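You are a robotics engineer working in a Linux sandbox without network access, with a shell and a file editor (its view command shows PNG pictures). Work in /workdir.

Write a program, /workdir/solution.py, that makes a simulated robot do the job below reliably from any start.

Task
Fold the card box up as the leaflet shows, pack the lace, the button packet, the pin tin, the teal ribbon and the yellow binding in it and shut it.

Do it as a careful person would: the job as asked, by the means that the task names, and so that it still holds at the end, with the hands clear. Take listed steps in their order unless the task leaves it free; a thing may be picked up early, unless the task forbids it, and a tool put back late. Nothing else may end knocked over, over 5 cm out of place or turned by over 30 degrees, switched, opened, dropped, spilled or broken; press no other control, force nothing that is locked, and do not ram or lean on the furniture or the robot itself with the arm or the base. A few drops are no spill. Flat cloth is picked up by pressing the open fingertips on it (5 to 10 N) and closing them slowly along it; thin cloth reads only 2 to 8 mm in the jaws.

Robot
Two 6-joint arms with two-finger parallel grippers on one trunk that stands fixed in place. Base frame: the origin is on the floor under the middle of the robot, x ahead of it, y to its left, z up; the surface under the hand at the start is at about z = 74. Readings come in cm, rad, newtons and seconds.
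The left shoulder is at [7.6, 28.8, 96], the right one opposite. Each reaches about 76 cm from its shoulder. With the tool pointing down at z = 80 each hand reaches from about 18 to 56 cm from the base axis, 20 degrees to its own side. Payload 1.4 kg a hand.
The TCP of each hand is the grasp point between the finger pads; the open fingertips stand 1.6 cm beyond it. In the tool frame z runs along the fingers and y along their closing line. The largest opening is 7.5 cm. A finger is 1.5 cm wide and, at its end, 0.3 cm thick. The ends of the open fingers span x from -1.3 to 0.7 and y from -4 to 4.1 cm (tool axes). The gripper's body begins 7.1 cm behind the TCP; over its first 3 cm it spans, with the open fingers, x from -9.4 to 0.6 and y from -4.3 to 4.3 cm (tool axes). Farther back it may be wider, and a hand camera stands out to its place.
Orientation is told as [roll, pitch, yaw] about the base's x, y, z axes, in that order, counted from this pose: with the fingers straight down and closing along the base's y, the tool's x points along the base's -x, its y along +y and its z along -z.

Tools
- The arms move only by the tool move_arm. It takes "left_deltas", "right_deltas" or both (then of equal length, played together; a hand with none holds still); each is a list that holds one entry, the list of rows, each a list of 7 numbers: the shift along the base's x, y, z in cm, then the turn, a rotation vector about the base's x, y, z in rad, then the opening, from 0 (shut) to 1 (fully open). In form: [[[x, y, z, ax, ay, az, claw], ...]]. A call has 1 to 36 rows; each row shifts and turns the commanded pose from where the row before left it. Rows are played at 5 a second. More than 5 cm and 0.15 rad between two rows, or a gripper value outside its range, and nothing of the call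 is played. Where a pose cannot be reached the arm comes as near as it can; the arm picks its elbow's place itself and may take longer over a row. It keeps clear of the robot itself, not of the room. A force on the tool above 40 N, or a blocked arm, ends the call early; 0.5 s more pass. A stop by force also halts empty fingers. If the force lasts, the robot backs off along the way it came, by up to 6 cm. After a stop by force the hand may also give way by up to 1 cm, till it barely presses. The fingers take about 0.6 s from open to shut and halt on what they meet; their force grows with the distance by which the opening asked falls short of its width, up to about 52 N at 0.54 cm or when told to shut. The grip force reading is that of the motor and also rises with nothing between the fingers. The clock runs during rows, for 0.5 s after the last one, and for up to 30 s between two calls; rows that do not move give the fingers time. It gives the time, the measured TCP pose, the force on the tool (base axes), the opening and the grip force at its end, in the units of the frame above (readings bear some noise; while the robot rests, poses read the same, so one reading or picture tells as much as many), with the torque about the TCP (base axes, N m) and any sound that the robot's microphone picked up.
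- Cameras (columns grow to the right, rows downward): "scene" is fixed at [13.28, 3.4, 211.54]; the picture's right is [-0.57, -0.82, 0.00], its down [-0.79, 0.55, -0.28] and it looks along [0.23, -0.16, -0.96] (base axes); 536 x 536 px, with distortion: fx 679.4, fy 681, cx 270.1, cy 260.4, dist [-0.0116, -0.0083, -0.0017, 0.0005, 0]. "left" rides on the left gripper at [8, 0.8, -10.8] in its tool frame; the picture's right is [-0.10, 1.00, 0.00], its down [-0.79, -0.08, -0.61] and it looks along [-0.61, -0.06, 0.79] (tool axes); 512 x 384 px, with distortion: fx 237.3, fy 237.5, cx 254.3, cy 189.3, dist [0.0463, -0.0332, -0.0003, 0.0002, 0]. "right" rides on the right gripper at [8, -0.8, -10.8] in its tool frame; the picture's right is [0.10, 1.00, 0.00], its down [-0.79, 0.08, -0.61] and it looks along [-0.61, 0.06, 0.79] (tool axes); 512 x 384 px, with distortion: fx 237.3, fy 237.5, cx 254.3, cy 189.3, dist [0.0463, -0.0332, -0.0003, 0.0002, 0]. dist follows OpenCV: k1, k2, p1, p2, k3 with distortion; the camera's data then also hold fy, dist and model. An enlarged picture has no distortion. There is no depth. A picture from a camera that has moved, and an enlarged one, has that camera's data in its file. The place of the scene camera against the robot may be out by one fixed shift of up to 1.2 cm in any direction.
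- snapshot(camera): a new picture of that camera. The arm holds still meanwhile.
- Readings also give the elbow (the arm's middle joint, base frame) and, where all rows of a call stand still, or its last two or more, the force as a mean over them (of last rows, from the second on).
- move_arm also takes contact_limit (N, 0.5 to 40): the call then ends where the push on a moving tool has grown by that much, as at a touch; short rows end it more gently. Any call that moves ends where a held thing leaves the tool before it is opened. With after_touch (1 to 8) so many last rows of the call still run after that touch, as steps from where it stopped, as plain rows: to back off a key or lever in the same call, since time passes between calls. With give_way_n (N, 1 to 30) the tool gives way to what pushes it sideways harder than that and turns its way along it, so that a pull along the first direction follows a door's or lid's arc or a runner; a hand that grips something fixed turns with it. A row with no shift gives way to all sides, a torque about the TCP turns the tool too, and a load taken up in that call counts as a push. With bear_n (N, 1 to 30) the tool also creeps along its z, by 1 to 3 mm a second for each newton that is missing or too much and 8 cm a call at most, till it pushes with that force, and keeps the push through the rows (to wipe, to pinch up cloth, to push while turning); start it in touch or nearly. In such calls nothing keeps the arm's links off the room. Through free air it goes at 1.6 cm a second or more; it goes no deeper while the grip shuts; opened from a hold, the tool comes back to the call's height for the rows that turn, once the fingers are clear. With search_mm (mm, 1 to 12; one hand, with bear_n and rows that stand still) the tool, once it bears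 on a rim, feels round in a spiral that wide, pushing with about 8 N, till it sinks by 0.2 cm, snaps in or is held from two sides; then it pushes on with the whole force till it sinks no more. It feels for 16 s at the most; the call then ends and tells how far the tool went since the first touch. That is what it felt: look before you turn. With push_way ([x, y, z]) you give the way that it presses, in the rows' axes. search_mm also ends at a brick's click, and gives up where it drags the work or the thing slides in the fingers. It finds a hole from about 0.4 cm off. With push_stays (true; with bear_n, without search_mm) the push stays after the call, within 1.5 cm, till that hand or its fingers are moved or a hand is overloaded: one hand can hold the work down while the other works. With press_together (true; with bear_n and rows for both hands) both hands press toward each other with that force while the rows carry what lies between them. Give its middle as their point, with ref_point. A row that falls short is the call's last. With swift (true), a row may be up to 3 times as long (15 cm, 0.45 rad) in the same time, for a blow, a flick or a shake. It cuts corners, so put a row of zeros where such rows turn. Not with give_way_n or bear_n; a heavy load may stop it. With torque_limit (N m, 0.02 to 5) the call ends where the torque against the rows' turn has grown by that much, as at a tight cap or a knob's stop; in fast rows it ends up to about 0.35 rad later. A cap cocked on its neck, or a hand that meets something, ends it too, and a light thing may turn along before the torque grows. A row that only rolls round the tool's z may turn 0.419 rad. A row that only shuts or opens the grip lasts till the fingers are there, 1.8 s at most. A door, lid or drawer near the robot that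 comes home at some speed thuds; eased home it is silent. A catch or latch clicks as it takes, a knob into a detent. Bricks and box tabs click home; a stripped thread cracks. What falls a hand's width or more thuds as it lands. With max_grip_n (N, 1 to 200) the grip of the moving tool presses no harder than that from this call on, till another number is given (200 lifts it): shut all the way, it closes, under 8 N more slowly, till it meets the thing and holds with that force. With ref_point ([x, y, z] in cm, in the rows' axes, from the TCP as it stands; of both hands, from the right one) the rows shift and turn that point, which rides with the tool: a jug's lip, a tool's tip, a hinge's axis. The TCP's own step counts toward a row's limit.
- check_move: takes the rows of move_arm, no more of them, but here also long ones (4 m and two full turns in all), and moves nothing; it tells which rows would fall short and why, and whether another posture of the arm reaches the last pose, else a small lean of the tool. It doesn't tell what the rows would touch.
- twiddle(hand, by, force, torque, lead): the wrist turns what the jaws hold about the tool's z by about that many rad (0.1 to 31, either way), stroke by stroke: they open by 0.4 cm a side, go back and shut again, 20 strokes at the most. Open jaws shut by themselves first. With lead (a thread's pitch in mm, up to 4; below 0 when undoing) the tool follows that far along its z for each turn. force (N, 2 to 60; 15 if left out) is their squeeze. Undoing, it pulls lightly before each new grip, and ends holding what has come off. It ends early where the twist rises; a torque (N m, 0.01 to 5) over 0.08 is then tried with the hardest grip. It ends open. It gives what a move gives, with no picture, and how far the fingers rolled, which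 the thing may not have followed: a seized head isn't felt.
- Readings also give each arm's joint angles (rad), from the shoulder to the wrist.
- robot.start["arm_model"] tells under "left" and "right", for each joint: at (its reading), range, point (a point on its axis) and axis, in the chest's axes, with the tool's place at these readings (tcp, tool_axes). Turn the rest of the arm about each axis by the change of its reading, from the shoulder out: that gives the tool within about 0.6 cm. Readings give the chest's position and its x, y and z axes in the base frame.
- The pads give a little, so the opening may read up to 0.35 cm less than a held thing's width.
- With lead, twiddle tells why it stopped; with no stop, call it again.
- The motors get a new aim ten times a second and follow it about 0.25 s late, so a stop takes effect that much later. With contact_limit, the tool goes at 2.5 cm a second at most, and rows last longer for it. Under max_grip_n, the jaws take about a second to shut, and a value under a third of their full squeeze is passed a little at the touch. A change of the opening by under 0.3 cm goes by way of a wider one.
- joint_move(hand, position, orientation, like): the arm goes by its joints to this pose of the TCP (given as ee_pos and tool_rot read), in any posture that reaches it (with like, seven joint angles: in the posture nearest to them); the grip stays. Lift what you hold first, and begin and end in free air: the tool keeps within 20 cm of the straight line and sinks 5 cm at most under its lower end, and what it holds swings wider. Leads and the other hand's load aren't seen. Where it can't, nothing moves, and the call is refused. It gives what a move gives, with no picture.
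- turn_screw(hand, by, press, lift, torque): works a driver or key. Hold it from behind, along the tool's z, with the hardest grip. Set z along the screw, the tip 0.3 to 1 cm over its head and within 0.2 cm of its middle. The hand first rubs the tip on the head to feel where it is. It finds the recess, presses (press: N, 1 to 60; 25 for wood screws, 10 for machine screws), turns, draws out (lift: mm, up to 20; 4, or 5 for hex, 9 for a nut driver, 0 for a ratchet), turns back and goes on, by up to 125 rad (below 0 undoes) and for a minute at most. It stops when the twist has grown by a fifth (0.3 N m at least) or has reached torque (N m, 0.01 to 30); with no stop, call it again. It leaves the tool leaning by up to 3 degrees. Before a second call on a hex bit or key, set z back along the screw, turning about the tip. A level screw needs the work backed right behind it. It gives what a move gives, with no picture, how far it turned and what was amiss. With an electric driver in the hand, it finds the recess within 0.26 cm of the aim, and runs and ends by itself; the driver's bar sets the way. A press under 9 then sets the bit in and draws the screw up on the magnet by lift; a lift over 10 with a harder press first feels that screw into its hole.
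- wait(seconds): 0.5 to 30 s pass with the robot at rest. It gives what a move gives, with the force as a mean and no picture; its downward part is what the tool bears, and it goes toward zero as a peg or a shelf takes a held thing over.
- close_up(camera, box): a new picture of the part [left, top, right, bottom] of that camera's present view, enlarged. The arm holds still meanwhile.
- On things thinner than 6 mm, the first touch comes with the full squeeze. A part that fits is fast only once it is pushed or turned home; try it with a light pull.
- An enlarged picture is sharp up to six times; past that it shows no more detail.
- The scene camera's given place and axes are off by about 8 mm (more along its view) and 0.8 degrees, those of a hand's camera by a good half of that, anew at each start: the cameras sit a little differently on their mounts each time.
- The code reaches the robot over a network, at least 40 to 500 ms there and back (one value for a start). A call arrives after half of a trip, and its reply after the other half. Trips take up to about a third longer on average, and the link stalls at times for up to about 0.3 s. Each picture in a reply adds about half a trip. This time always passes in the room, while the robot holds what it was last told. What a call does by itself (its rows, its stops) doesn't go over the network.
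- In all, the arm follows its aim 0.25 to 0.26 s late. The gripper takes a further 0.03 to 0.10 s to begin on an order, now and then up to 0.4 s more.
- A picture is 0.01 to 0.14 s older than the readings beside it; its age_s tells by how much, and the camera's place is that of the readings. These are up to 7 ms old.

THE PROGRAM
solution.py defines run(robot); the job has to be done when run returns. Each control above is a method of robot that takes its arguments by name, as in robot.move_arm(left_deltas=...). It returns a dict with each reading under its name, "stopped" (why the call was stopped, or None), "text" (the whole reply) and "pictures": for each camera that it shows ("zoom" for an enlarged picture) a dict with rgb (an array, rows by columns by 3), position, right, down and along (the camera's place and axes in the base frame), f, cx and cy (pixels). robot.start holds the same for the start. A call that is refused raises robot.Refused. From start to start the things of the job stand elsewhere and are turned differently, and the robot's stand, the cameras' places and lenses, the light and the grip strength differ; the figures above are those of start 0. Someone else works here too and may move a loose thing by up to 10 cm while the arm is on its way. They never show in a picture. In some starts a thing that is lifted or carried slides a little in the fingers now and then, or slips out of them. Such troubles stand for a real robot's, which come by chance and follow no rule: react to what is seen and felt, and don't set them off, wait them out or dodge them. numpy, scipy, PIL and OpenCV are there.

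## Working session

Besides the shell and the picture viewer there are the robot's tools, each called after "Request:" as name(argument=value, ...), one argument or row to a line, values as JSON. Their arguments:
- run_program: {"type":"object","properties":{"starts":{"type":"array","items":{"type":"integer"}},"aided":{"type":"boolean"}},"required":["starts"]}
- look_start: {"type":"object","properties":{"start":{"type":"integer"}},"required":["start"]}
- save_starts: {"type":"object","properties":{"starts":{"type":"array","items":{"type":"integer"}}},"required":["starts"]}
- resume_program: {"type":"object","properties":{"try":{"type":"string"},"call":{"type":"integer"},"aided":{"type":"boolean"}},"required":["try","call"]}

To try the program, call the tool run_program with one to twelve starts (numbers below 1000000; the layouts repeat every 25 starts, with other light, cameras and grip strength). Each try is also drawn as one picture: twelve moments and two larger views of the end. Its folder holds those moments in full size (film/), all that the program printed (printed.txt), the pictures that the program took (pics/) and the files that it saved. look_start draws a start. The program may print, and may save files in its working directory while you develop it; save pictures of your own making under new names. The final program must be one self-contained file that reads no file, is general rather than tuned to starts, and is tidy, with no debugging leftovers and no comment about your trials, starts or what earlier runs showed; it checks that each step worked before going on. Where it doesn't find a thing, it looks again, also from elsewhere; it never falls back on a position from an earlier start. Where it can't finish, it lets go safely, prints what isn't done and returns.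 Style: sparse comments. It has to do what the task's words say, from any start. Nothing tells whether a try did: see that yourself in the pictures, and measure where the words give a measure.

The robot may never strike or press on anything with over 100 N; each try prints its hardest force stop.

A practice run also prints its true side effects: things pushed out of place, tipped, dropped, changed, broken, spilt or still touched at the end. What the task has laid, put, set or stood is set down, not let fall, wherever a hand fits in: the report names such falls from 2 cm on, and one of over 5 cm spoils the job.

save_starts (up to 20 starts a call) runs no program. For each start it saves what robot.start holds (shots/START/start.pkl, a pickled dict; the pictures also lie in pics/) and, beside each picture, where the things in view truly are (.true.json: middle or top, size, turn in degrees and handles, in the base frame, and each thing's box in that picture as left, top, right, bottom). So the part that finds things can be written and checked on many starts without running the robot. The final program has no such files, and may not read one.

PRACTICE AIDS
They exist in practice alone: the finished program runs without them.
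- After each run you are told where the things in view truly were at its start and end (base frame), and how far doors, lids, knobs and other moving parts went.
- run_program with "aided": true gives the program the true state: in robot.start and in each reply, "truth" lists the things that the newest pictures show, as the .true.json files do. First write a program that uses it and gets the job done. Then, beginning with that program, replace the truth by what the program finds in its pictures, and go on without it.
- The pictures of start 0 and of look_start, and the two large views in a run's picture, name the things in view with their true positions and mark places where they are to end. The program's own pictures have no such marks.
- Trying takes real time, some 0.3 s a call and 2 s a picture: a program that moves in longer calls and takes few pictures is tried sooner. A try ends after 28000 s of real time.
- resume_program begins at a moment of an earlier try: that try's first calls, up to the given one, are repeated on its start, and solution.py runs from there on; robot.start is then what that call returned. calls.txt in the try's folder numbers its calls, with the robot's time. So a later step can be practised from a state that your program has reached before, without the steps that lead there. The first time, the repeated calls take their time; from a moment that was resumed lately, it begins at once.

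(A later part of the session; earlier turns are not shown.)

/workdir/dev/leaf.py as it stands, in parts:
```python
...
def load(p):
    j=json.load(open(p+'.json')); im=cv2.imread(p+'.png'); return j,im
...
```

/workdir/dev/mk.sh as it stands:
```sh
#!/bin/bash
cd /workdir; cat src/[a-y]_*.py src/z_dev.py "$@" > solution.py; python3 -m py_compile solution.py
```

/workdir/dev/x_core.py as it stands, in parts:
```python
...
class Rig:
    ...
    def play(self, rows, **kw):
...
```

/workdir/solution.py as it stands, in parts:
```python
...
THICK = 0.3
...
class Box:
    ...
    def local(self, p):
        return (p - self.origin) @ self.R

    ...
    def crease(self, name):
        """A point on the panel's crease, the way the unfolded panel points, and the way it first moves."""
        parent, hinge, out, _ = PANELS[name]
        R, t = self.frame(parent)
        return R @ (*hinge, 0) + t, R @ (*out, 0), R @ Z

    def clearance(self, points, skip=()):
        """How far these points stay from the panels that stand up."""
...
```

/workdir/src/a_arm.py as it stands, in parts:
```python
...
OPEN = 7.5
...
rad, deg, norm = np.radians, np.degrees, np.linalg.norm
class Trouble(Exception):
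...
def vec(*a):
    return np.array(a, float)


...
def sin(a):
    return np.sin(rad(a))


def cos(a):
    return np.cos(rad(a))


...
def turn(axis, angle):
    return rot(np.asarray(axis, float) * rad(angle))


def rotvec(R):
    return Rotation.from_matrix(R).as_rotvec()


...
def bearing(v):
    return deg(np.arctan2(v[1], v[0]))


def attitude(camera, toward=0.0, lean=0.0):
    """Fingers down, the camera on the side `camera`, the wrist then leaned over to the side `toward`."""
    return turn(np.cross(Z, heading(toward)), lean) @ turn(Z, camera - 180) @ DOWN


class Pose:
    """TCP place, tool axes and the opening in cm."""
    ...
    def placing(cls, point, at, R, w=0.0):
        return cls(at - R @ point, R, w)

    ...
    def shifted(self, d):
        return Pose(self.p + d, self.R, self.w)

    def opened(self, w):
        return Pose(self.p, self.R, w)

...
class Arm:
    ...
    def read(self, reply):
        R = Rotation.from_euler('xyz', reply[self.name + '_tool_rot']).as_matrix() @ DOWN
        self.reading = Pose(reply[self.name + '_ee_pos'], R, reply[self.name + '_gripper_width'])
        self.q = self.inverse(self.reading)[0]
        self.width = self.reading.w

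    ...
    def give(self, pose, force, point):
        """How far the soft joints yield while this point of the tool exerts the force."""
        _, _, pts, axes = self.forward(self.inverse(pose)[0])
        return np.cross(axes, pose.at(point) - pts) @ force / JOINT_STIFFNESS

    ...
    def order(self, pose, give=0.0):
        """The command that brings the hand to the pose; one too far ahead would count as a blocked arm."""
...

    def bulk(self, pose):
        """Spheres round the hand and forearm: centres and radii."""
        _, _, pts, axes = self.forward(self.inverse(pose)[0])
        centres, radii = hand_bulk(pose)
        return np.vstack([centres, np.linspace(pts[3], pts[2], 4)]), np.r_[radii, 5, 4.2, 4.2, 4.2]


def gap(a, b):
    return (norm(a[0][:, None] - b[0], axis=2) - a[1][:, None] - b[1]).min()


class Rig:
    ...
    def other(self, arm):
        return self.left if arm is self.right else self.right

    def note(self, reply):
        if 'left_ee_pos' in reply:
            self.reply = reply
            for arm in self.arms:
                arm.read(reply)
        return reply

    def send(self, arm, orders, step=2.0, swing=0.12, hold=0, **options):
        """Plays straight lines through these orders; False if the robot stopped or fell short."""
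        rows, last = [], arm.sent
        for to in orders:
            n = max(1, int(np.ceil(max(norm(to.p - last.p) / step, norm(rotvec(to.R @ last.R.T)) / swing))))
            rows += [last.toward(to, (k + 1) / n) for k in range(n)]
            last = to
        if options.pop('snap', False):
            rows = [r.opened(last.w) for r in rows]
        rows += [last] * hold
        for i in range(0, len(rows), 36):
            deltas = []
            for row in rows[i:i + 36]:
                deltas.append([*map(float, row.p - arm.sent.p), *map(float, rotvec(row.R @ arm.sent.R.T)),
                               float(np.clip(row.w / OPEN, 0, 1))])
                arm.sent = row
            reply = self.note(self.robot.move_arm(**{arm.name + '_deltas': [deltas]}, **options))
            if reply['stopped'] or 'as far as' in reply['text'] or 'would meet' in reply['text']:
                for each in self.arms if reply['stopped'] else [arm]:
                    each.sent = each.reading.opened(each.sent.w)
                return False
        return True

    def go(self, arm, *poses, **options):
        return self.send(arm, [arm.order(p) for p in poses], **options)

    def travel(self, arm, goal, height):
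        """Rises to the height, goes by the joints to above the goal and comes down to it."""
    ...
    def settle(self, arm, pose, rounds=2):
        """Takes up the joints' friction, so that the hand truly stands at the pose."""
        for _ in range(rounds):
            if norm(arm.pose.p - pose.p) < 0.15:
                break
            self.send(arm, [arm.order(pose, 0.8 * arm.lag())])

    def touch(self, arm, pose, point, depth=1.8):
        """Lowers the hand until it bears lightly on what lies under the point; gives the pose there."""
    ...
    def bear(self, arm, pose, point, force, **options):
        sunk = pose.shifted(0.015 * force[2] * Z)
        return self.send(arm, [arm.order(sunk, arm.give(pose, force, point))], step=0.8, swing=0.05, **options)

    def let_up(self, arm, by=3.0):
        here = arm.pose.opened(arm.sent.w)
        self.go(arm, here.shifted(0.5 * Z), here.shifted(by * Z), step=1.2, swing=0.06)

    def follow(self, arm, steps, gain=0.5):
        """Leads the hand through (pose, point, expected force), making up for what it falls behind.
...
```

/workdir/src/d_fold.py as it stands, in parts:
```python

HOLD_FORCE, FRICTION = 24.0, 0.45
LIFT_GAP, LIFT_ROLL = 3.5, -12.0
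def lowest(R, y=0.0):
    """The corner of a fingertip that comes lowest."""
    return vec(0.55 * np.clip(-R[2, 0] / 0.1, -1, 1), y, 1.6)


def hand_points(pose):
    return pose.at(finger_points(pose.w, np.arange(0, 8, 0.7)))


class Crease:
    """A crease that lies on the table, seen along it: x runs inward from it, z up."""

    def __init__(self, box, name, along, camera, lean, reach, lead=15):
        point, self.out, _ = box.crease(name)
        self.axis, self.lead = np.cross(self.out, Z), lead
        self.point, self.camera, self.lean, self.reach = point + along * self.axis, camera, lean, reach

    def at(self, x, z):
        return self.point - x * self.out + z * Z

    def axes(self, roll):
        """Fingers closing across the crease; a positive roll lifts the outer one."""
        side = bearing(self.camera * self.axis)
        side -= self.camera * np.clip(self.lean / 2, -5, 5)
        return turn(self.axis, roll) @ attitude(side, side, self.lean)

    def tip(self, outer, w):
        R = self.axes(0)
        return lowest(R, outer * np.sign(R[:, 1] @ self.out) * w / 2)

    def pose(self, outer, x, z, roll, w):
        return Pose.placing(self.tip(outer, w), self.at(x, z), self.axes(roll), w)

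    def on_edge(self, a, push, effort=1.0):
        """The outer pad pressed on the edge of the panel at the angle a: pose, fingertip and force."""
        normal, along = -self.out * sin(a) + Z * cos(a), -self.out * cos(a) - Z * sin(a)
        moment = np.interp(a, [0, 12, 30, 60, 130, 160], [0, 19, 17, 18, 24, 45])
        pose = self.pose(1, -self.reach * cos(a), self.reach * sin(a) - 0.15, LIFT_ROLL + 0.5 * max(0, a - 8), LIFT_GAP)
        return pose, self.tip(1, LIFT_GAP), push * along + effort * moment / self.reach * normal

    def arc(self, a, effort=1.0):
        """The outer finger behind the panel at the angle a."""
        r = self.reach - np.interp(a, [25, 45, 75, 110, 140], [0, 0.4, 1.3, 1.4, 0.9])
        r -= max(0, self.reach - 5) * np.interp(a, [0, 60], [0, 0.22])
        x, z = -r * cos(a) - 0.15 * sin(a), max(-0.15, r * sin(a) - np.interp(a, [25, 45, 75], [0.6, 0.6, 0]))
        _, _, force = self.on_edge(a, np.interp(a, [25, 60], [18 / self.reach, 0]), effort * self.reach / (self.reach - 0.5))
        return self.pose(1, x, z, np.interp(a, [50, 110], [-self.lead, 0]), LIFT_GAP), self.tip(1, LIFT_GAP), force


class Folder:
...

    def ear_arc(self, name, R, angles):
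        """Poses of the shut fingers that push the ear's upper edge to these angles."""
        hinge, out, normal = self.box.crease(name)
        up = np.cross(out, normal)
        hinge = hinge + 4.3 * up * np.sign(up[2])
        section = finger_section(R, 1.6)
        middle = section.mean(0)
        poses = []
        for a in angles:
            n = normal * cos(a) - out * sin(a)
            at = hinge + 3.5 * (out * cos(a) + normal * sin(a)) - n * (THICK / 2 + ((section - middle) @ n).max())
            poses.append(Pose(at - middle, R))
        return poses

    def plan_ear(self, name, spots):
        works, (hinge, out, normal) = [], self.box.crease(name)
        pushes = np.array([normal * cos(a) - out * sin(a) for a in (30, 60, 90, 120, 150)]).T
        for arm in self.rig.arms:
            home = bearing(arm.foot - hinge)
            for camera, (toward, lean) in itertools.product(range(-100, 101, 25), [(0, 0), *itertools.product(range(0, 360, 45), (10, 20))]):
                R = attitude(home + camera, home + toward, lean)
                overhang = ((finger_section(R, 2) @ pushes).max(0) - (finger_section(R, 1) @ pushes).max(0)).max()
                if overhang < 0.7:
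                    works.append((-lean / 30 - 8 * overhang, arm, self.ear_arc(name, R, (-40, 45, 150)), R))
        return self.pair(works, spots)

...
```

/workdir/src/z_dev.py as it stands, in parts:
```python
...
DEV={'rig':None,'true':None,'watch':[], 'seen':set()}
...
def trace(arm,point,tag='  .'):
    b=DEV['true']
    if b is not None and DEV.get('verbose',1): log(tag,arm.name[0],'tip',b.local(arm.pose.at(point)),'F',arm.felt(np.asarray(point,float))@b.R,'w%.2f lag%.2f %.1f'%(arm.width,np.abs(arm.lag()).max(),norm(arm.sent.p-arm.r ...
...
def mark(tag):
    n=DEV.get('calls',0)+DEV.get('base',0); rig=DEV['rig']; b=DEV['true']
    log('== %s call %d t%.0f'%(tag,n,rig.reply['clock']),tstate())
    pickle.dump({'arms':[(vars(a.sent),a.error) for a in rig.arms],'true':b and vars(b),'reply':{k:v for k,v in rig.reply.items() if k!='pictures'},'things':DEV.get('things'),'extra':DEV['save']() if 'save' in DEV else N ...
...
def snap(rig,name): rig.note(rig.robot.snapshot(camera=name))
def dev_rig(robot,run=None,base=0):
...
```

```bash
cd /workdir; python3 - <<'E'
p='src/a_arm.py'; s=open(p).read()
a=s.index('    def send(self'); b=s.index('    def go(self')
s=s[:a]+'''    def play(self, paths, step=2.0, swing=0.12, hold=0, snap=False, **options):
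        """Plays straight lines through each arm's orders; False if the robot stopped or fell short."""
        rows, last = [], [arm.sent for arm in paths]
        for goals in zip(*paths.values()):
            n = max(1, *(int(np.ceil(max(norm(b.p - a.p) / step, norm(rotvec(b.R @ a.R.T)) / swing))) for a, b in zip(last, goals)))
            rows += [[a.toward(b, (k + 1) / n) for a, b in zip(last, goals)] for k in range(n)]
            last = goals
        if snap:
            rows = [[pose.opened(end.w) for pose, end in zip(row, last)] for row in rows]
        rows += [last] * hold
        for i in range(0, len(rows), 36):
            deltas = {arm.name + '_deltas': [[arm.step_to(row[k]) for row in rows[i:i + 36]]] for k, arm in enumerate(paths)}
            reply = self.note(self.robot.move_arm(**deltas, **options))
            if reply['stopped'] or 'as far as' in reply['text']:
                for arm in self.arms if reply['stopped'] else paths:
                    arm.sent = arm.reading.opened(arm.sent.w)
                return False
        return True

    def send(self, arm, orders, **options):
        return self.play({arm: orders}, **options)

'''+s[b:]
s=s.replace('''    def bulk(self, pose):''','''    def step_to(self, order):
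        row = [*(order.p - self.sent.p), *rotvec(order.R @ self.sent.R.T), np.clip(order.w / OPEN, 0, 1)]
        self.sent = order
        return [float(a) for a in row]

    def pushing(self, pose, point, force):
        """The order that makes this point of the tool exert the force at the pose."""
        return self.order(pose, self.give(pose, force, point))

    def bulk(self, pose):''')
s=s.replace('''        sunk = pose.shifted(0.015 * force[2] * Z)
        return self.send(arm, [arm.order(sunk, arm.give(pose, force, point))], step=0.8, swing=0.05, **options)''','''        return self.send(arm, [arm.pushing(pose, point, force)], step=0.8, swing=0.05, **options)''')
open(p,'w').write(s)

p='src/d_fold.py'; s=open(p).read()
a=s.index('class Crease'); b=s.index('    def ear_arc')
s=s[:a]+'''class Crease:
    """A crease that lies on the table, seen along it: x runs inward from it, z up. The edge to be lifted lies
    `reach` outside it, or, where that is negative, on the other side."""

    def __init__(self, box, name, along, camera, lean, reach, lead=15):
        point, out, _ = box.crease(name)
        self.out, self.reach = out * np.sign(reach), abs(reach)
        self.axis = np.cross(self.out, Z)
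        self.point, self.camera, self.lean, self.lead = point + along * self.axis, camera, lean, lead

    def at(self, x, z):
        return self.point - x * self.out + z * Z

    def axes(self, roll):
        """Fingers closing across the crease; a positive roll lifts the outer one."""
        side = bearing(self.camera * self.axis) - self.camera * np.clip(self.lean / 2, -6, 6)
        return turn(self.axis, roll) @ attitude(side, side, self.lean)

    def tip(self, outer, w):
        R = self.axes(0)
        return lowest(R, outer * np.sign(R[:, 1] @ self.out) * w / 2)

    def pose(self, outer, x, z, roll, w):
        return Pose.placing(self.tip(outer, w), self.at(x, z), self.axes(roll), w)

    def force(self, a, push, moment):
        """A push along the panel at the angle a, and what it takes to give this moment."""
        return (moment / self.reach * (Z * cos(a) - self.out * sin(a))) - push * (self.out * cos(a) + Z * sin(a))

    def on_edge(self, a, push=0.0, moment=0.0, under=0.0):
        """The outer pad pressed on the edge of the panel at the angle a: pose, fingertip and force."""
        pose = self.pose(1, -self.reach * cos(a), self.reach * sin(a) - 0.15 - under, LIFT_ROLL + 0.7 * max(0, a - 8), OPEN)
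        return pose, self.tip(1, OPEN), self.force(a, push, moment)

    def arc(self, a, under=0.0):
        """The outer finger behind the panel at the angle a."""
        r = self.reach - np.interp(a, [25, 45, 75, 110, 140], [0, 0.4, 1.3, 1.4, 0.9])
        r -= max(0, self.reach - 5) * np.interp(a, [0, 60], [0, 0.22])
        x, z = -r * cos(a) - 0.15 * sin(a), max(-0.15 - under, r * sin(a) - np.interp(a, [25, 45, 75], [0.7 + under, 0.7, 0]))
        w = np.interp(a, [20, 60], [OPEN, LIFT_GAP])
        moment = np.interp(a, [0, 12, 30, 60, 130, 160], [0, 19, 17, 18, 24, 40]) * self.reach / (self.reach - 0.5)
        return (self.pose(1, x, z, np.interp(a, [50, 110], [-self.lead, 0]), w), self.tip(1, w),
                self.force(a, np.interp(a, [25, 60], [22 / self.reach, 0]), moment))


class Folder:
    def __init__(self, rig, box):
        self.rig, self.box = rig, box

    def holds(self, arm, spots, force=HOLD_FORCE, boxes=None):
        """Ways to pin the card down with the shut fingers: (merit, pose)."""
        ways = []
        for spot in spots:
            home = bearing(arm.foot - spot)
            for camera, (toward, lean) in itertools.product((-70, -35, 0, 35, 70), [(0, 0), *itertools.product((-90, -45, 0, 45), (14, 28))]):
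                R = attitude(home + arm.sign * camera, home - arm.sign * toward, lean)
                pose = Pose.placing(lowest(R), spot, R)
                slack = arm.slack(pose)
                if slack > 1 and all(box.clearance(hand_points(pose)) > 1 for box in boxes or [self.box]):
                    ways.append((min(slack, 4) / 2 - lean / 15 - abs(camera) / 100, pose))
        return ways

    def pair(self, works, spots, line=None, force=HOLD_FORCE):
        """The best of the works (merit, arm, key steps, plan), with a hold for the other hand."""
        best, holds = None, {}
        rated = []
        for merit, arm, steps, plan in works:
            slack = min(arm.slack(step[0]) for step in steps)
            if slack > 0.8:
                rated.append((merit + min(4, slack) / 2, arm, steps, plan))
        for merit, arm, steps, plan in sorted(rated, key=lambda w: -w[0])[:30]:
            holder = self.rig.other(arm)
            if holder not in holds:
                holds[holder] = [(m, pose, holder.sweep([(pose, lowest(pose.R), -force * Z)])) for m, pose in self.holds(holder, spots)]
            swept = arm.sweep(steps)
            for m, pose, bulk in holds[holder]:
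                room = gap(swept, bulk)
                off = 0 if line is None else abs((pose.p - steps[0][0].p) @ line)
                total = merit + m + min(room, 4) - off * off / 60
                if room > 0 and (best is None or total > best[0]):
                    best = total, arm, plan, pose, room
        if best is None:
            raise Trouble('the hands cannot both reach the box')
        log('pair', best[1].name, best[2] if isinstance(best[2], tuple) else '', 'hold', self.box.local(best[3].p), best[3].R[:, 2], 'room %.1f merit %.1f' % (best[4], best[0]))
        return best[1:4]

    def pin(self, arm, pose, force=HOLD_FORCE):
        point = lowest(pose.R)
        self.rig.travel(arm, pose.shifted(2 * Z), self.box.origin[2] + 8)
        self.rig.bear(arm, self.rig.touch(arm, pose, point), point, -force * Z)

    def plan_fold(self, name, reach, lead, places, spots, keys):
        works = []
        for arm, along, camera, lean in itertools.product(self.rig.arms, places, (-1, 1), (-20, -10, 10, 20, 30)):
            c = Crease(self.box, name, along, camera, lean, reach, lead)
            works.append((-abs(lean - 8) / 12, arm, keys(c), (along, camera, lean, reach, lead)))
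        return self.pair(works, spots, c.axis)

    def slide(self, goal):
        """Presses a fingertip of each hand on the flat blank and slides it to where the goal lies."""
        rig, box = self.rig, self.box
        n = int(max(norm(goal.origin - box.origin) / 2, abs(goal.yaw - box.yaw) / 5)) + 2
        way = [Box(box.origin + t * (goal.origin - box.origin), box.yaw + t * (goal.yaw - box.yaw)) for t in np.linspace(0, 1, n)]
        paths = {}
        for arm, v in ((rig.left, 21), (rig.right, -6)):
            ways = []
            for u, lean in itertools.product((-6, -3, 0, 3, 6), (0, 12, 24)):
                home = bearing(arm.foot - box.at(u, v))
                R = attitude(home, home, lean)
                poses = [Pose.placing(lowest(R), b.at(u, v, THICK), turn(Z, b.yaw - box.yaw) @ R) for b in way]
                inside = min(poses[0].p[0], poses[-1].p[0]) - self.table_edge
                ways.append((min(4, inside - 2, arm.slack(poses[0]), arm.slack(poses[-1])) - lean / 20 - abs(u) / 10, poses))
            paths[arm] = max(ways, key=lambda w: w[0])[1]
        for arm, poses in paths.items():
            rig.travel(arm, poses[0].shifted(2 * Z), box.origin[2] + 6)
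            level = rig.touch(arm, poses[0], lowest(poses[0].R)).p - poses[0].p
            paths[arm] = [pose.shifted(level) for pose in poses]
        pull = {arm: 3.5 * (poses[-1].p - poses[0].p) / max(2, norm(poses[-1].p - poses[0].p)) for arm, poses in paths.items()}
        rig.play({arm: [arm.pushing(poses[0], lowest(poses[0].R), -6 * Z)] +
                  [arm.pushing(pose, lowest(pose.R), pull[arm] - 6 * Z) for pose in poses] for arm, poses in paths.items()}, step=1.0, swing=0.06)
        for arm, poses in paths.items():
            log('slid', arm.pose.p - poses[-1].p)
        rig.play({arm: [arm.pushing(arm.pose, lowest(arm.pose.R), -4 * Z), arm.order(arm.pose.shifted(0.5 * Z)), arm.order(arm.pose.shifted(4 * Z))]
                  for arm in paths}, step=1.0, swing=0.06)

    def find_level(self, arm, c, pose, tip, height):
        """Brings the finger down on the table beside the panel, and sets the crease's height by it."""
        start = pose.shifted(1.3 * c.out)
        self.rig.travel(arm, start.shifted(2 * Z), self.box.origin[2] + height)
        c.point = c.point + Z * (self.rig.touch(arm, start, tip).at(tip)[2] - start.at(tip)[2] + 0.08)
        trace(arm, tip, 'touch')

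    def lever(self, arm, c, moment, to, under=0.0, push=8.0):
        """Presses the outer pad on the edge and takes it up till the crease gives; False if the edge slips off."""
        rig, (edge, tip, _) = self.rig, c.on_edge(0, under=under)
        if under:
            rig.travel(arm, edge.shifted(1.3 * c.out + 3 * Z), self.box.origin[2] + 3)
            rig.go(arm, edge.shifted(1.3 * c.out), step=1.0)
        else:
            self.find_level(arm, c, edge, tip, 3)
            edge = c.on_edge(0)[0]
        down = 0 if under else 5
        rig.send(arm, [arm.pushing(edge, tip, -f * c.out - down * Z) for f in (0, push)], step=0.8, swing=0.05)
        trace(arm, tip, 'slide')
        found = (arm.pose.at(tip) - edge.at(tip)) @ c.out
        held = abs(found) < 1.2
        if held:
            c.point = c.point + found * c.out
            rig.send(arm, [arm.pushing(*c.on_edge(a, push, moment * min(1, a / 15), under)) for a in np.linspace(0, to, 7)], step=1.5, swing=0.08)
            trace(arm, tip, 'up')
            held = norm(arm.pose.at(tip) - c.on_edge(to, under=under)[0].at(tip)) < 2.5
        if held:
            rig.send(arm, [arm.pushing(*c.on_edge(*step, under)) for step in ((0.6 * to, push, moment / 2), (5, 5, 0), (4, -2, 0))], step=1.5, swing=0.08)
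            trace(arm, tip, 'down')
        rig.let_up(arm, 2)
        return held

    def bend(self, arm, c, rest, to, under=0.0):
        """Gets the outer pad under the panel's edge, pushes it over to the angle, and lets it back gently."""
        rig, (first, tip, _) = self.rig, c.arc(0, under)
        if under:
            rig.travel(arm, first.shifted(1.3 * c.out + 3 * Z), self.box.origin[2] + 3)
            rig.go(arm, first.shifted(1.3 * c.out), step=1.0)
        else:
            self.find_level(arm, c, first, tip, 3)
        rig.send(arm, [arm.pushing(c.arc(0, under)[0], tip, -f * c.out - (0 if under else 2) * Z) for f in (1, 5)], step=0.8, swing=0.05)
        trace(arm, tip, 'slide')
        angles = [a for a in (10, 17, 25, 35, 45, 60, 75, 90, 105, 120, 133, 145, 155, 165) if rest < a < to - 3] + [to] * 3
        if not rig.follow(arm, [c.arc(a, under) for a in angles]):
            rig.let_up(arm, 2)
            return False
        rig.go(arm, *[c.arc(a)[0] for a in np.linspace(to - 15, 0.7 * to - 35, 5)], step=1.2)
        rig.let_up(arm, 4)
        return True

    def set_up(self, arm, pose, hold, force=HOLD_FORCE):
        """Brings the working hand over its place and pins the card with the other."""
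        self.rig.travel(arm, pose.shifted(6 * Z), self.box.origin[2] + 8)
        self.pin(self.rig.other(arm), hold, force)

    def loosen_far_wall(self, under):
        box = self.box
        arm, plan, hold = self.plan_fold('far wall', -23.1, 0, (-4, 0, 4), [box.at(10.8, v, THICK) for v in (-4, 0, 4)],
                                         lambda c: [c.on_edge(0, -2), c.on_edge(0, 8), c.on_edge(32, 8, 40)])
        c = Crease(box, 'far wall', *plan)
        self.set_up(arm, c.on_edge(0)[0], hold)
        held = self.lever(arm, c, 40, 32, under)
        self.rig.let_up(self.rig.other(arm), 7)
        return held

    def fold_side(self, name, under=0.0, to=160):
        box, s = self.box, -1 if name.startswith('near') else 1
        spots = [box.at(s * u, v, THICK) for u in (-6, -3, 0, 3) for v in (-5, 0, 5)]
        spots = [p for p in spots if p[0] > self.table_edge + 2]
        arm, plan, hold = self.plan_fold(name, 4.8, 14, (-5, 0, 5), spots, lambda c: [
            (c.arc(0)[0].shifted(1.3 * c.out), Z, 0 * Z), *(c.arc(a) for a in (10, 50, 90, 125, to))])
        c = Crease(box, name, *plan)
        self.set_up(arm, c.arc(0)[0], hold)
        done = self.bend(arm, c, 5, to, under)
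        self.rig.let_up(self.rig.other(arm), 7)
        return done

    def grip_wall(self, name, along, camera, lean, w, box=None):
        return Crease(box or self.box, name, along, camera, lean, 4.8).pose(0, 0, 2.2, 0, w)

    def loosen_near_wall(self, to=34):
        """Pins the near wall and tips the blank up by the far one."""
        rig, box = self.rig, self.box
        hinge, out, _ = box.crease('near wall')

        def tipped(pose, a):
            S = turn(np.cross(Z, out), a)
            return Pose(hinge + S @ (pose.p - hinge), S @ pose.R, pose.w), 0 * Z, S @ Z * 2.0 * (a > 0)
        works = []
        for arm, *plan in itertools.product(rig.arms, (-5, 0, 5), (-1, 1), (0, 12, 24)):
            grip = self.grip_wall('far wall', *plan, 0)
            works.append((-plan[2] / 20 - abs(plan[0]) / 10, arm, [tipped(grip, a) for a in (0, to / 2, to)], tuple(plan)))
        arm, plan, hold = self.pair(works, [box.at(-10.7, v, THICK) for v in (-5, 0, 5)])
        grip = self.grip_wall('far wall', *plan, 3.5)
        self.set_up(arm, grip, hold, 20)
        rig.go(arm, grip, step=1.2)
        rig.settle(arm, grip)
        grip = arm.pose.opened(0)
        rig.send(arm, [arm.sent.opened(0)], hold=2)
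        rig.send(arm, [arm.pushing(*tipped(grip, a)) for a in np.linspace(0, to, 6)], step=1.2, swing=0.06)
        trace(arm, 0 * Z, 'tipped')
        rig.go(arm, *[tipped(grip, a)[0] for a in np.linspace(to, 1, 5)], step=1.2, swing=0.06)
        rig.send(arm, [arm.sent.opened(3.5)], hold=1)
        rig.let_up(arm, 5)
        rig.let_up(rig.other(arm), 7)

'''+s[b:]
s=s.replace("self.ear_arc(name, R, (-40, 45, 150)), R))","[(pose, Z, 0 * Z) for pose in self.ear_arc(name, R, (-40, 45, 150))], R))")
s=s.replace("HOLD_FORCE, FRICTION = 24.0, 0.45","HOLD_FORCE = 24.0")
open(p,'w').write(s)
p='src/a_arm.py'; s=open(p).read()
s=s.replace('''

def gap(a, b):''','''
    def sweep(self, steps):
        """The bulk at each step (pose, point, force), both where the hand is and where it is told to be."""
        bulks = [self.bulk(p) for pose, point, force in steps for p in (pose, self.pushing(pose, point, force))]
        return np.vstack([b[0] for b in bulks]), np.concatenate([b[1] for b in bulks])


def gap(a, b):''')
open(p,'w').write(s)
p='src/z_dev.py'; s=open(p).read()
s+='''
def park(rig,arm): rig.travel(arm,Pose(vec(31,-26*arm.sign,88),attitude(180+20*arm.sign)),84)
def parks(rig):
    for a in sorted(rig.arms,key=lambda a:a.sign*a.pose.p[1]): park(rig,a)
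def look(rig,tag): parks(rig); snap(rig,'scene'); mark(tag)
EDGE={0:27.5,1:27,2:27,3:23,4:26,5:22,6:33,7:22,8:31,9:27,10:32,11:22,12:28,13:23.5,14:22,15:28.5,16:22.5,17:17,18:22,19:32}
def which(box):
    import json
    best=None
    for s in range(20):
        t=[t for t in json.load(open('/workdir/shots/%d/pics/000_scene.true.json'%s))['things'] if t['name']=='card box']
        if t and norm(vec(*t[0]['centre'][:2])-box.origin[:2])<.3: return s
'''
open(p,'w').write(s)
E
cat > dev/g2.py <<'E'
def run(robot):
  try:
    rig=dev_rig(robot,'038',3); box=DEV['true']; fo=Folder(rig,box); fo.table_edge=22
    fo.slide(Box(vec(38.5,-8,74),0)); look(rig,'slid')
    DEV['watch']=['near wall','far wall','back']
    if not fo.loosen_far_wall(0): return
    look(rig,'far loose'); DEV['watch']=['far wall']
    if not fo.fold_side('far wall'): return
    look(rig,'far'); DEV['watch']=['near wall','far wall','back']
    fo.loosen_near_wall(); look(rig,'near loose'); DEV['watch']=['near wall']
    fo.fold_side('near wall'); look(rig,'near')
  except Trouble as e: log(e)
E
dev/mk.sh dev/g2.py; python3 - <<'E'
import pickle,time
exec(open('/workdir/solution.py').read())
log=print
class Rb: start=pickle.load(open('/workdir/shots/14/start.pkl','rb'))
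rig=Rig(Rb)
class Stop(Exception): pass
def stop(*a,**k): raise Stop
for x in (36,38.5,40.5):
  for y in (-4,-8,-13):
    fo=Folder(rig,Box([x,y,74],0)); fo.table_edge=22; fo.set_up=stop; print('--',x,y)
    for f in (lambda:fo.loosen_far_wall(0),lambda:fo.fold_side('far wall'),lambda:(fo.box.angle.update({'far wall':90}),fo.loosen_near_wall()),lambda:fo.fold_side('near wall')):
        t=time.time()
        try: f()
        except Stop: pass
        except Trouble as e: print(e)
print(time.time()-t)
E
```

```text
-- 36 -4
pair right (-4, -1, 10, -23.1, 0) hold [11.18  0.72  1.75] [ 0.04 -0.47 -0.88] room 4.5 merit 4.8
pair right (5, 1, 30, 4.8, 14) hold [-6.48  5.21  1.91] [-0.02 -0.24 -0.97] room 3.9 merit 2.7
pair left (-5, -1, 24) hold [-10.29  -5.39   1.9 ] [-0.02  0.47 -0.88] room 4.3 merit 4.4
pair left (5, 1, 30, 4.8, 14) hold [-0.32 -5.32  1.93] [-0.14  0.2  -0.97] room 3.9 merit 1.8
-- 36 -8
pair right (0, -1, 10, -23.1, 0) hold [11.18  4.72  1.75] [ 0.04 -0.47 -0.88] room 4.5 merit 4.8
pair right (5, -1, 10, 4.8, 14) hold [-6.75  0.22  1.8 ] [ 0.25 -0.4  -0.88] room 3.2 merit 3.2
pair right (5, -1, 0) hold [-10.95   4.8    1.96] [ 0.12 -0.21 -0.97] room 4.2 merit 4.8
pair left (5, 1, 30, 4.8, 14) hold [-0.35 -5.29  1.93] [-0.12  0.21 -0.97] room 3.8 merit 1.8
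-- 36 -13
pair left (4, 1, 20, -23.1, 0) hold [10.92 -4.37  1.85] [-0.07  0.23 -0.97] room 3.8 merit 4.3
pair right (5, -1, -10, 4.8, 14) hold [-6.74  0.26  1.8 ] [ 0.23 -0.41 -0.88] room 4.2 merit 3.5
pair right (5, -1, 0) hold [-10.96   4.81   1.96] [ 0.11 -0.22 -0.97] room 4.3 merit 5.8
pair left (5, 1, 20, 4.8, 14) hold [-3.22 -5.61  1.86] [-0.19  0.43 -0.88] room 4.0 merit 1.7
-- 38.5 -4
pair left (4, 1, 20, -23.1, 0) hold [11.17 -4.13  1.95] [ 0.08  0.23 -0.97] room 4.4 merit 5.1
pair right (5, 1, 30, 4.8, 14) hold [-6.49  5.18  1.91] [-0.01 -0.24 -0.97] room 4.2 merit 2.2
pair right (5, 1, 0) hold [-11.16   5.09   1.92] [ 0.28 -0.38 -0.88] room 4.1 merit 5.3
pair left (5, 1, 30, 4.8, 14) hold [-0.33 -5.31  1.93] [-0.13  0.2  -0.97] room 4.0 merit 3.1
-- 38.5 -8
pair left (4, 1, 10, -23.1, 0) hold [11.   -4.53  1.9 ] [ 0.18  0.43 -0.88] room 4.1 merit 4.9
pair right (5, -1, -10, 4.8, 14) hold [-6.76  0.18  1.8 ] [ 0.27 -0.39 -0.88] room 4.4 merit 2.8
pair right (5, -1, 0) hold [-10.7   5.    1.9] [ 0.  0. -1.] room 3.6 merit 5.6
pair left (5, 1, 30, 4.8, 14) hold [ 3.1  -5.4   1.86] [ 0.08  0.23 -0.97] room 4.1 merit 3.1
-- 38.5 -13
pair left (4, 1, 20, -23.1, 0) hold [11.14 -4.19  1.95] [ 0.11  0.21 -0.97] room 3.2 merit 4.2
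pair right (5, -1, -10, 4.8, 14) hold [-6.75  0.23  1.8 ] [ 0.25 -0.4  -0.88] room 4.1 merit 3.6
pair right (5, -1, 0) hold [-10.7   5.    1.9] [ 0.  0. -1.] room 3.8 merit 6.6
pair left (5, 1, 20, 4.8, 14) hold [-3.24 -5.61  1.86] [-0.18  0.43 -0.88] room 3.8 merit 2.7
-- 40.5 -4
pair left (4, 1, 10, -23.1, 0) hold [11.03 -4.51  1.9 ] [ 0.15  0.44 -0.88] room 4.6 merit 4.9
pair right (5, -1, -20, 4.8, 14) hold [-6.77  0.12  1.8 ] [ 0.3  -0.36 -0.88] room 4.7 merit 1.4
pair right (5, 1, 12) hold [-11.18   4.91   1.89] [ 0.15 -0.19 -0.97] room 5.1 merit 5.3
pair left (5, 1, 30, 4.8, 14) hold [-0.34 -5.3   1.93] [-0.13  0.21 -0.97] room 4.0 merit 3.1
-- 40.5 -8
pair left (4, 1, 10, -23.1, 0) hold [11.   -4.53  1.9 ] [ 0.19  0.43 -0.88] room 3.9 merit 4.8
pair right (5, -1, -10, 4.8, 14) hold [-6.76  0.16  1.8 ] [ 0.28 -0.38 -0.88] room 4.3 merit 2.3
pair right (5, -1, 0) hold [-10.7   5.    1.9] [ 0.  0. -1.] room 3.4 merit 5.7
pair left (5, 1, 30, 4.8, 14) hold [ 3.09 -5.41  1.86] [ 0.09  0.23 -0.97] room 3.9 merit 3.0
-- 40.5 -13
pair left (4, 1, 30, -23.1, 0) hold [11.14 -4.2   1.95] [ 0.12  0.21 -0.97] room 4.9 merit 4.1
pair right (5, -1, -10, 4.8, 14) hold [-6.75  0.2   1.8 ] [ 0.26 -0.39 -0.88] room 4.1 merit 2.6
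pair right (5, -1, 0) hold [-10.7   5.    1.9] [ 0.  0. -1.] room 3.6 merit 6.4
pair left (5, 1, 20, 4.8, 14) hold [-3.25 -5.6   1.86] [-0.17  0.44 -0.88] room 3.7 merit 2.7
2.476689338684082
```

```bash
cd /workdir; ls; ls src dev; wc -l src/*; cat dev/g2.py; cat src/z_dev.py
```

```text
__pycache__
dev
pics
runs
shots
solution.py
src
start0
dev:
e1.py
e2.py
e3.py
e4.py
e5.py
e6.py
e7.py
e8.py
e9.py
f1.py
f2.py
g1.py
g2.py
geo.py
ik.py
last.sh
leaf.py
logs.sh
mk.sh
pinch.py
rect.py
servo.py
sheet.py
stiff.py
top.py
x_core.py
x_dev.py

src:
a_arm.py
b_box.py
d_fold.py
z_dev.py
  306 src/a_arm.py
   79 src/b_box.py
  291 src/d_fold.py
   67 src/z_dev.py
  743 total
def run(robot):
  try:
    rig=dev_rig(robot,'038',3); box=DEV['true']; fo=Folder(rig,box); fo.table_edge=22
    fo.slide(Box(vec(38.5,-8,74),0)); look(rig,'slid')
    DEV['watch']=['near wall','far wall','back']
    if not fo.loosen_far_wall(0): return
    look(rig,'far loose'); DEV['watch']=['far wall']
    if not fo.fold_side('far wall'): return
    look(rig,'far'); DEV['watch']=['near wall','far wall','back']
    fo.loosen_near_wall(); look(rig,'near loose'); DEV['watch']=['near wall']
    fo.fold_side('near wall'); look(rig,'near')
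  except Trouble as e: log(e)


np.set_printoptions(precision=2, suppress=True, linewidth=220)
def log(*a):
    with open('log.txt', 'a') as f:
        print(*a, file=f)
TRUE={'left side':'near wall','right side':'far wall','left front ear':'near front ear','right front ear':'far front ear','left back ear':'near back ear','right back ear':'far back ear','front wall':'front','wall top':'top','inner wall':'inner','back wall':'back','lid':'lid','left lid wing':'near wing','right lid wing':'far wing','lid flap':'flap'}
ABBR={'near wall':'nW','far wall':'fW','near front ear':'nF','far front ear':'fF','near back ear':'nB','far back ear':'fB','front':'F','top':'T','inner':'I','back':'B','lid':'L','near wing':'nw','far wing':'fw','flap':'fl'}
DEV={'rig':None,'true':None,'watch':[], 'seen':set()}
def truth_in(r):
    b=DEV['true']; DEV['seen']=set()
    for t in r.get('truth',[]):
        if t['name']=='card box':
            if b is None: b=DEV['true']=Box([0,0,74],0)
            b.origin=vec(t['centre'][0],t['centre'][1],74); b.yaw=t['yaw']; DEV['tilt']=(t.get('tilt'),t['centre'][2])
    T={t['name']:t for t in r.get('truth',[])}
    for k,v in TRUE.items():
        if 'card box '+k in T and b is not None:
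            b.angle[v]=T['card box '+k]['now']; DEV['seen'].add(v)
    DEV.setdefault('things',{}).update({k:v for k,v in T.items() if not k.startswith('card')})
def tstate(names=None):
    b=DEV['true']
    if b is None: return ''
    return '(%.1f %.1f %.0f%s) '%(*b.origin[:2],b.yaw,' tilt%s'%(DEV['tilt'],) if DEV['tilt'][0] else '')+' '.join('%s%.0f%s'%(ABBR[n],b.angle[n],'' if n in DEV['seen'] else '?') for n in ABBR if (n in names if names else abs(b.angle[n])>1))
def trace(arm,point,tag='  .'):
    b=DEV['true']
    if b is not None and DEV.get('verbose',1): log(tag,arm.name[0],'tip',b.local(arm.pose.at(point)),'F',arm.felt(np.asarray(point,float))@b.R,'w%.2f lag%.2f %.1f'%(arm.width,np.abs(arm.lag()).max(),norm(arm.sent.p-arm.reading.p)),tstate(DEV['watch']))
_note=Rig.note
def note2(self,reply):
    truth_in(reply); DEV['calls']=DEV.get('calls',0)+1
    notes=[l for l in reply['text'].split('\n') if not l.startswith(('clock','left_','right_','chest')) and 'allow a turn' not in l and 'stops so far' not in l and 'picture' not in l and l!='taken']
    if notes: log('NOTE',[n[:170] for n in notes])
    return _note(self,reply)
Rig.note=note2
import pickle,glob
def mark(tag):
    n=DEV.get('calls',0)+DEV.get('base',0); rig=DEV['rig']; b=DEV['true']
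    log('== %s call %d t%.0f'%(tag,n,rig.reply['clock']),tstate())
    pickle.dump({'arms':[(vars(a.sent),a.error) for a in rig.arms],'true':b and vars(b),'reply':{k:v for k,v in rig.reply.items() if k!='pictures'},'things':DEV.get('things'),'extra':DEV['save']() if 'save' in DEV else None},open('state%d.pkl'%n,'wb'))
def zoom(rig,uvz=(0,0,2),half=20):
    sc=DEV['scene']; p=DEV['true'].at(*uvz); d=p-sc['position']; z=d@sc['along']
    c=sc['f']*np.array([d@sc['right'],d@sc['down']])/z+[sc['cx'],sc['cy']]; w=half*sc['f']/z
    rig.note(rig.robot.close_up(camera='scene',box=[int(c[0]-w),int(c[1]-w),int(c[0]+w),int(c[1]+w)]))
def snap(rig,name): rig.note(rig.robot.snapshot(camera=name))
def dev_rig(robot,run=None,base=0):
    if run:
        S=DEV['loaded']=pickle.load(open(glob.glob('/workdir/runs/%s*/state%d.pkl'%(run,base))[0],'rb'))
        for k,v in S['reply'].items(): robot.start.setdefault(k,v)
    rig=DEV['rig']=Rig(robot); DEV['base']=base
    if run:
        for a,(s,e) in zip(rig.arms,S['arms']): a.sent=Pose(**s); a.error=e
        if S['true']: DEV['true']=Box([0,0,74],0); vars(DEV['true']).update(S['true']); DEV['tilt']=(0,0)
        DEV['things']=S['things']
    r=rig.note(robot.snapshot(camera='scene')); DEV['scene']=r['pictures']['scene']
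    return rig

def park(rig,arm): rig.travel(arm,Pose(vec(31,-26*arm.sign,88),attitude(180+20*arm.sign)),84)
def parks(rig):
    for a in sorted(rig.arms,key=lambda a:a.sign*a.pose.p[1]): park(rig,a)
def look(rig,tag): parks(rig); snap(rig,'scene'); mark(tag)
EDGE={0:27.5,1:27,2:27,3:23,4:26,5:22,6:33,7:22,8:31,9:27,10:32,11:22,12:28,13:23.5,14:22,15:28.5,16:22.5,17:17,18:22,19:32}
def which(box):
    import json
    best=None
    for s in range(20):
        t=[t for t in json.load(open('/workdir/shots/%d/pics/000_scene.true.json'%s))['things'] if t['name']=='card box']
        if t and norm(vec(*t[0]['centre'][:2])-box.origin[:2])<.3: return s
```

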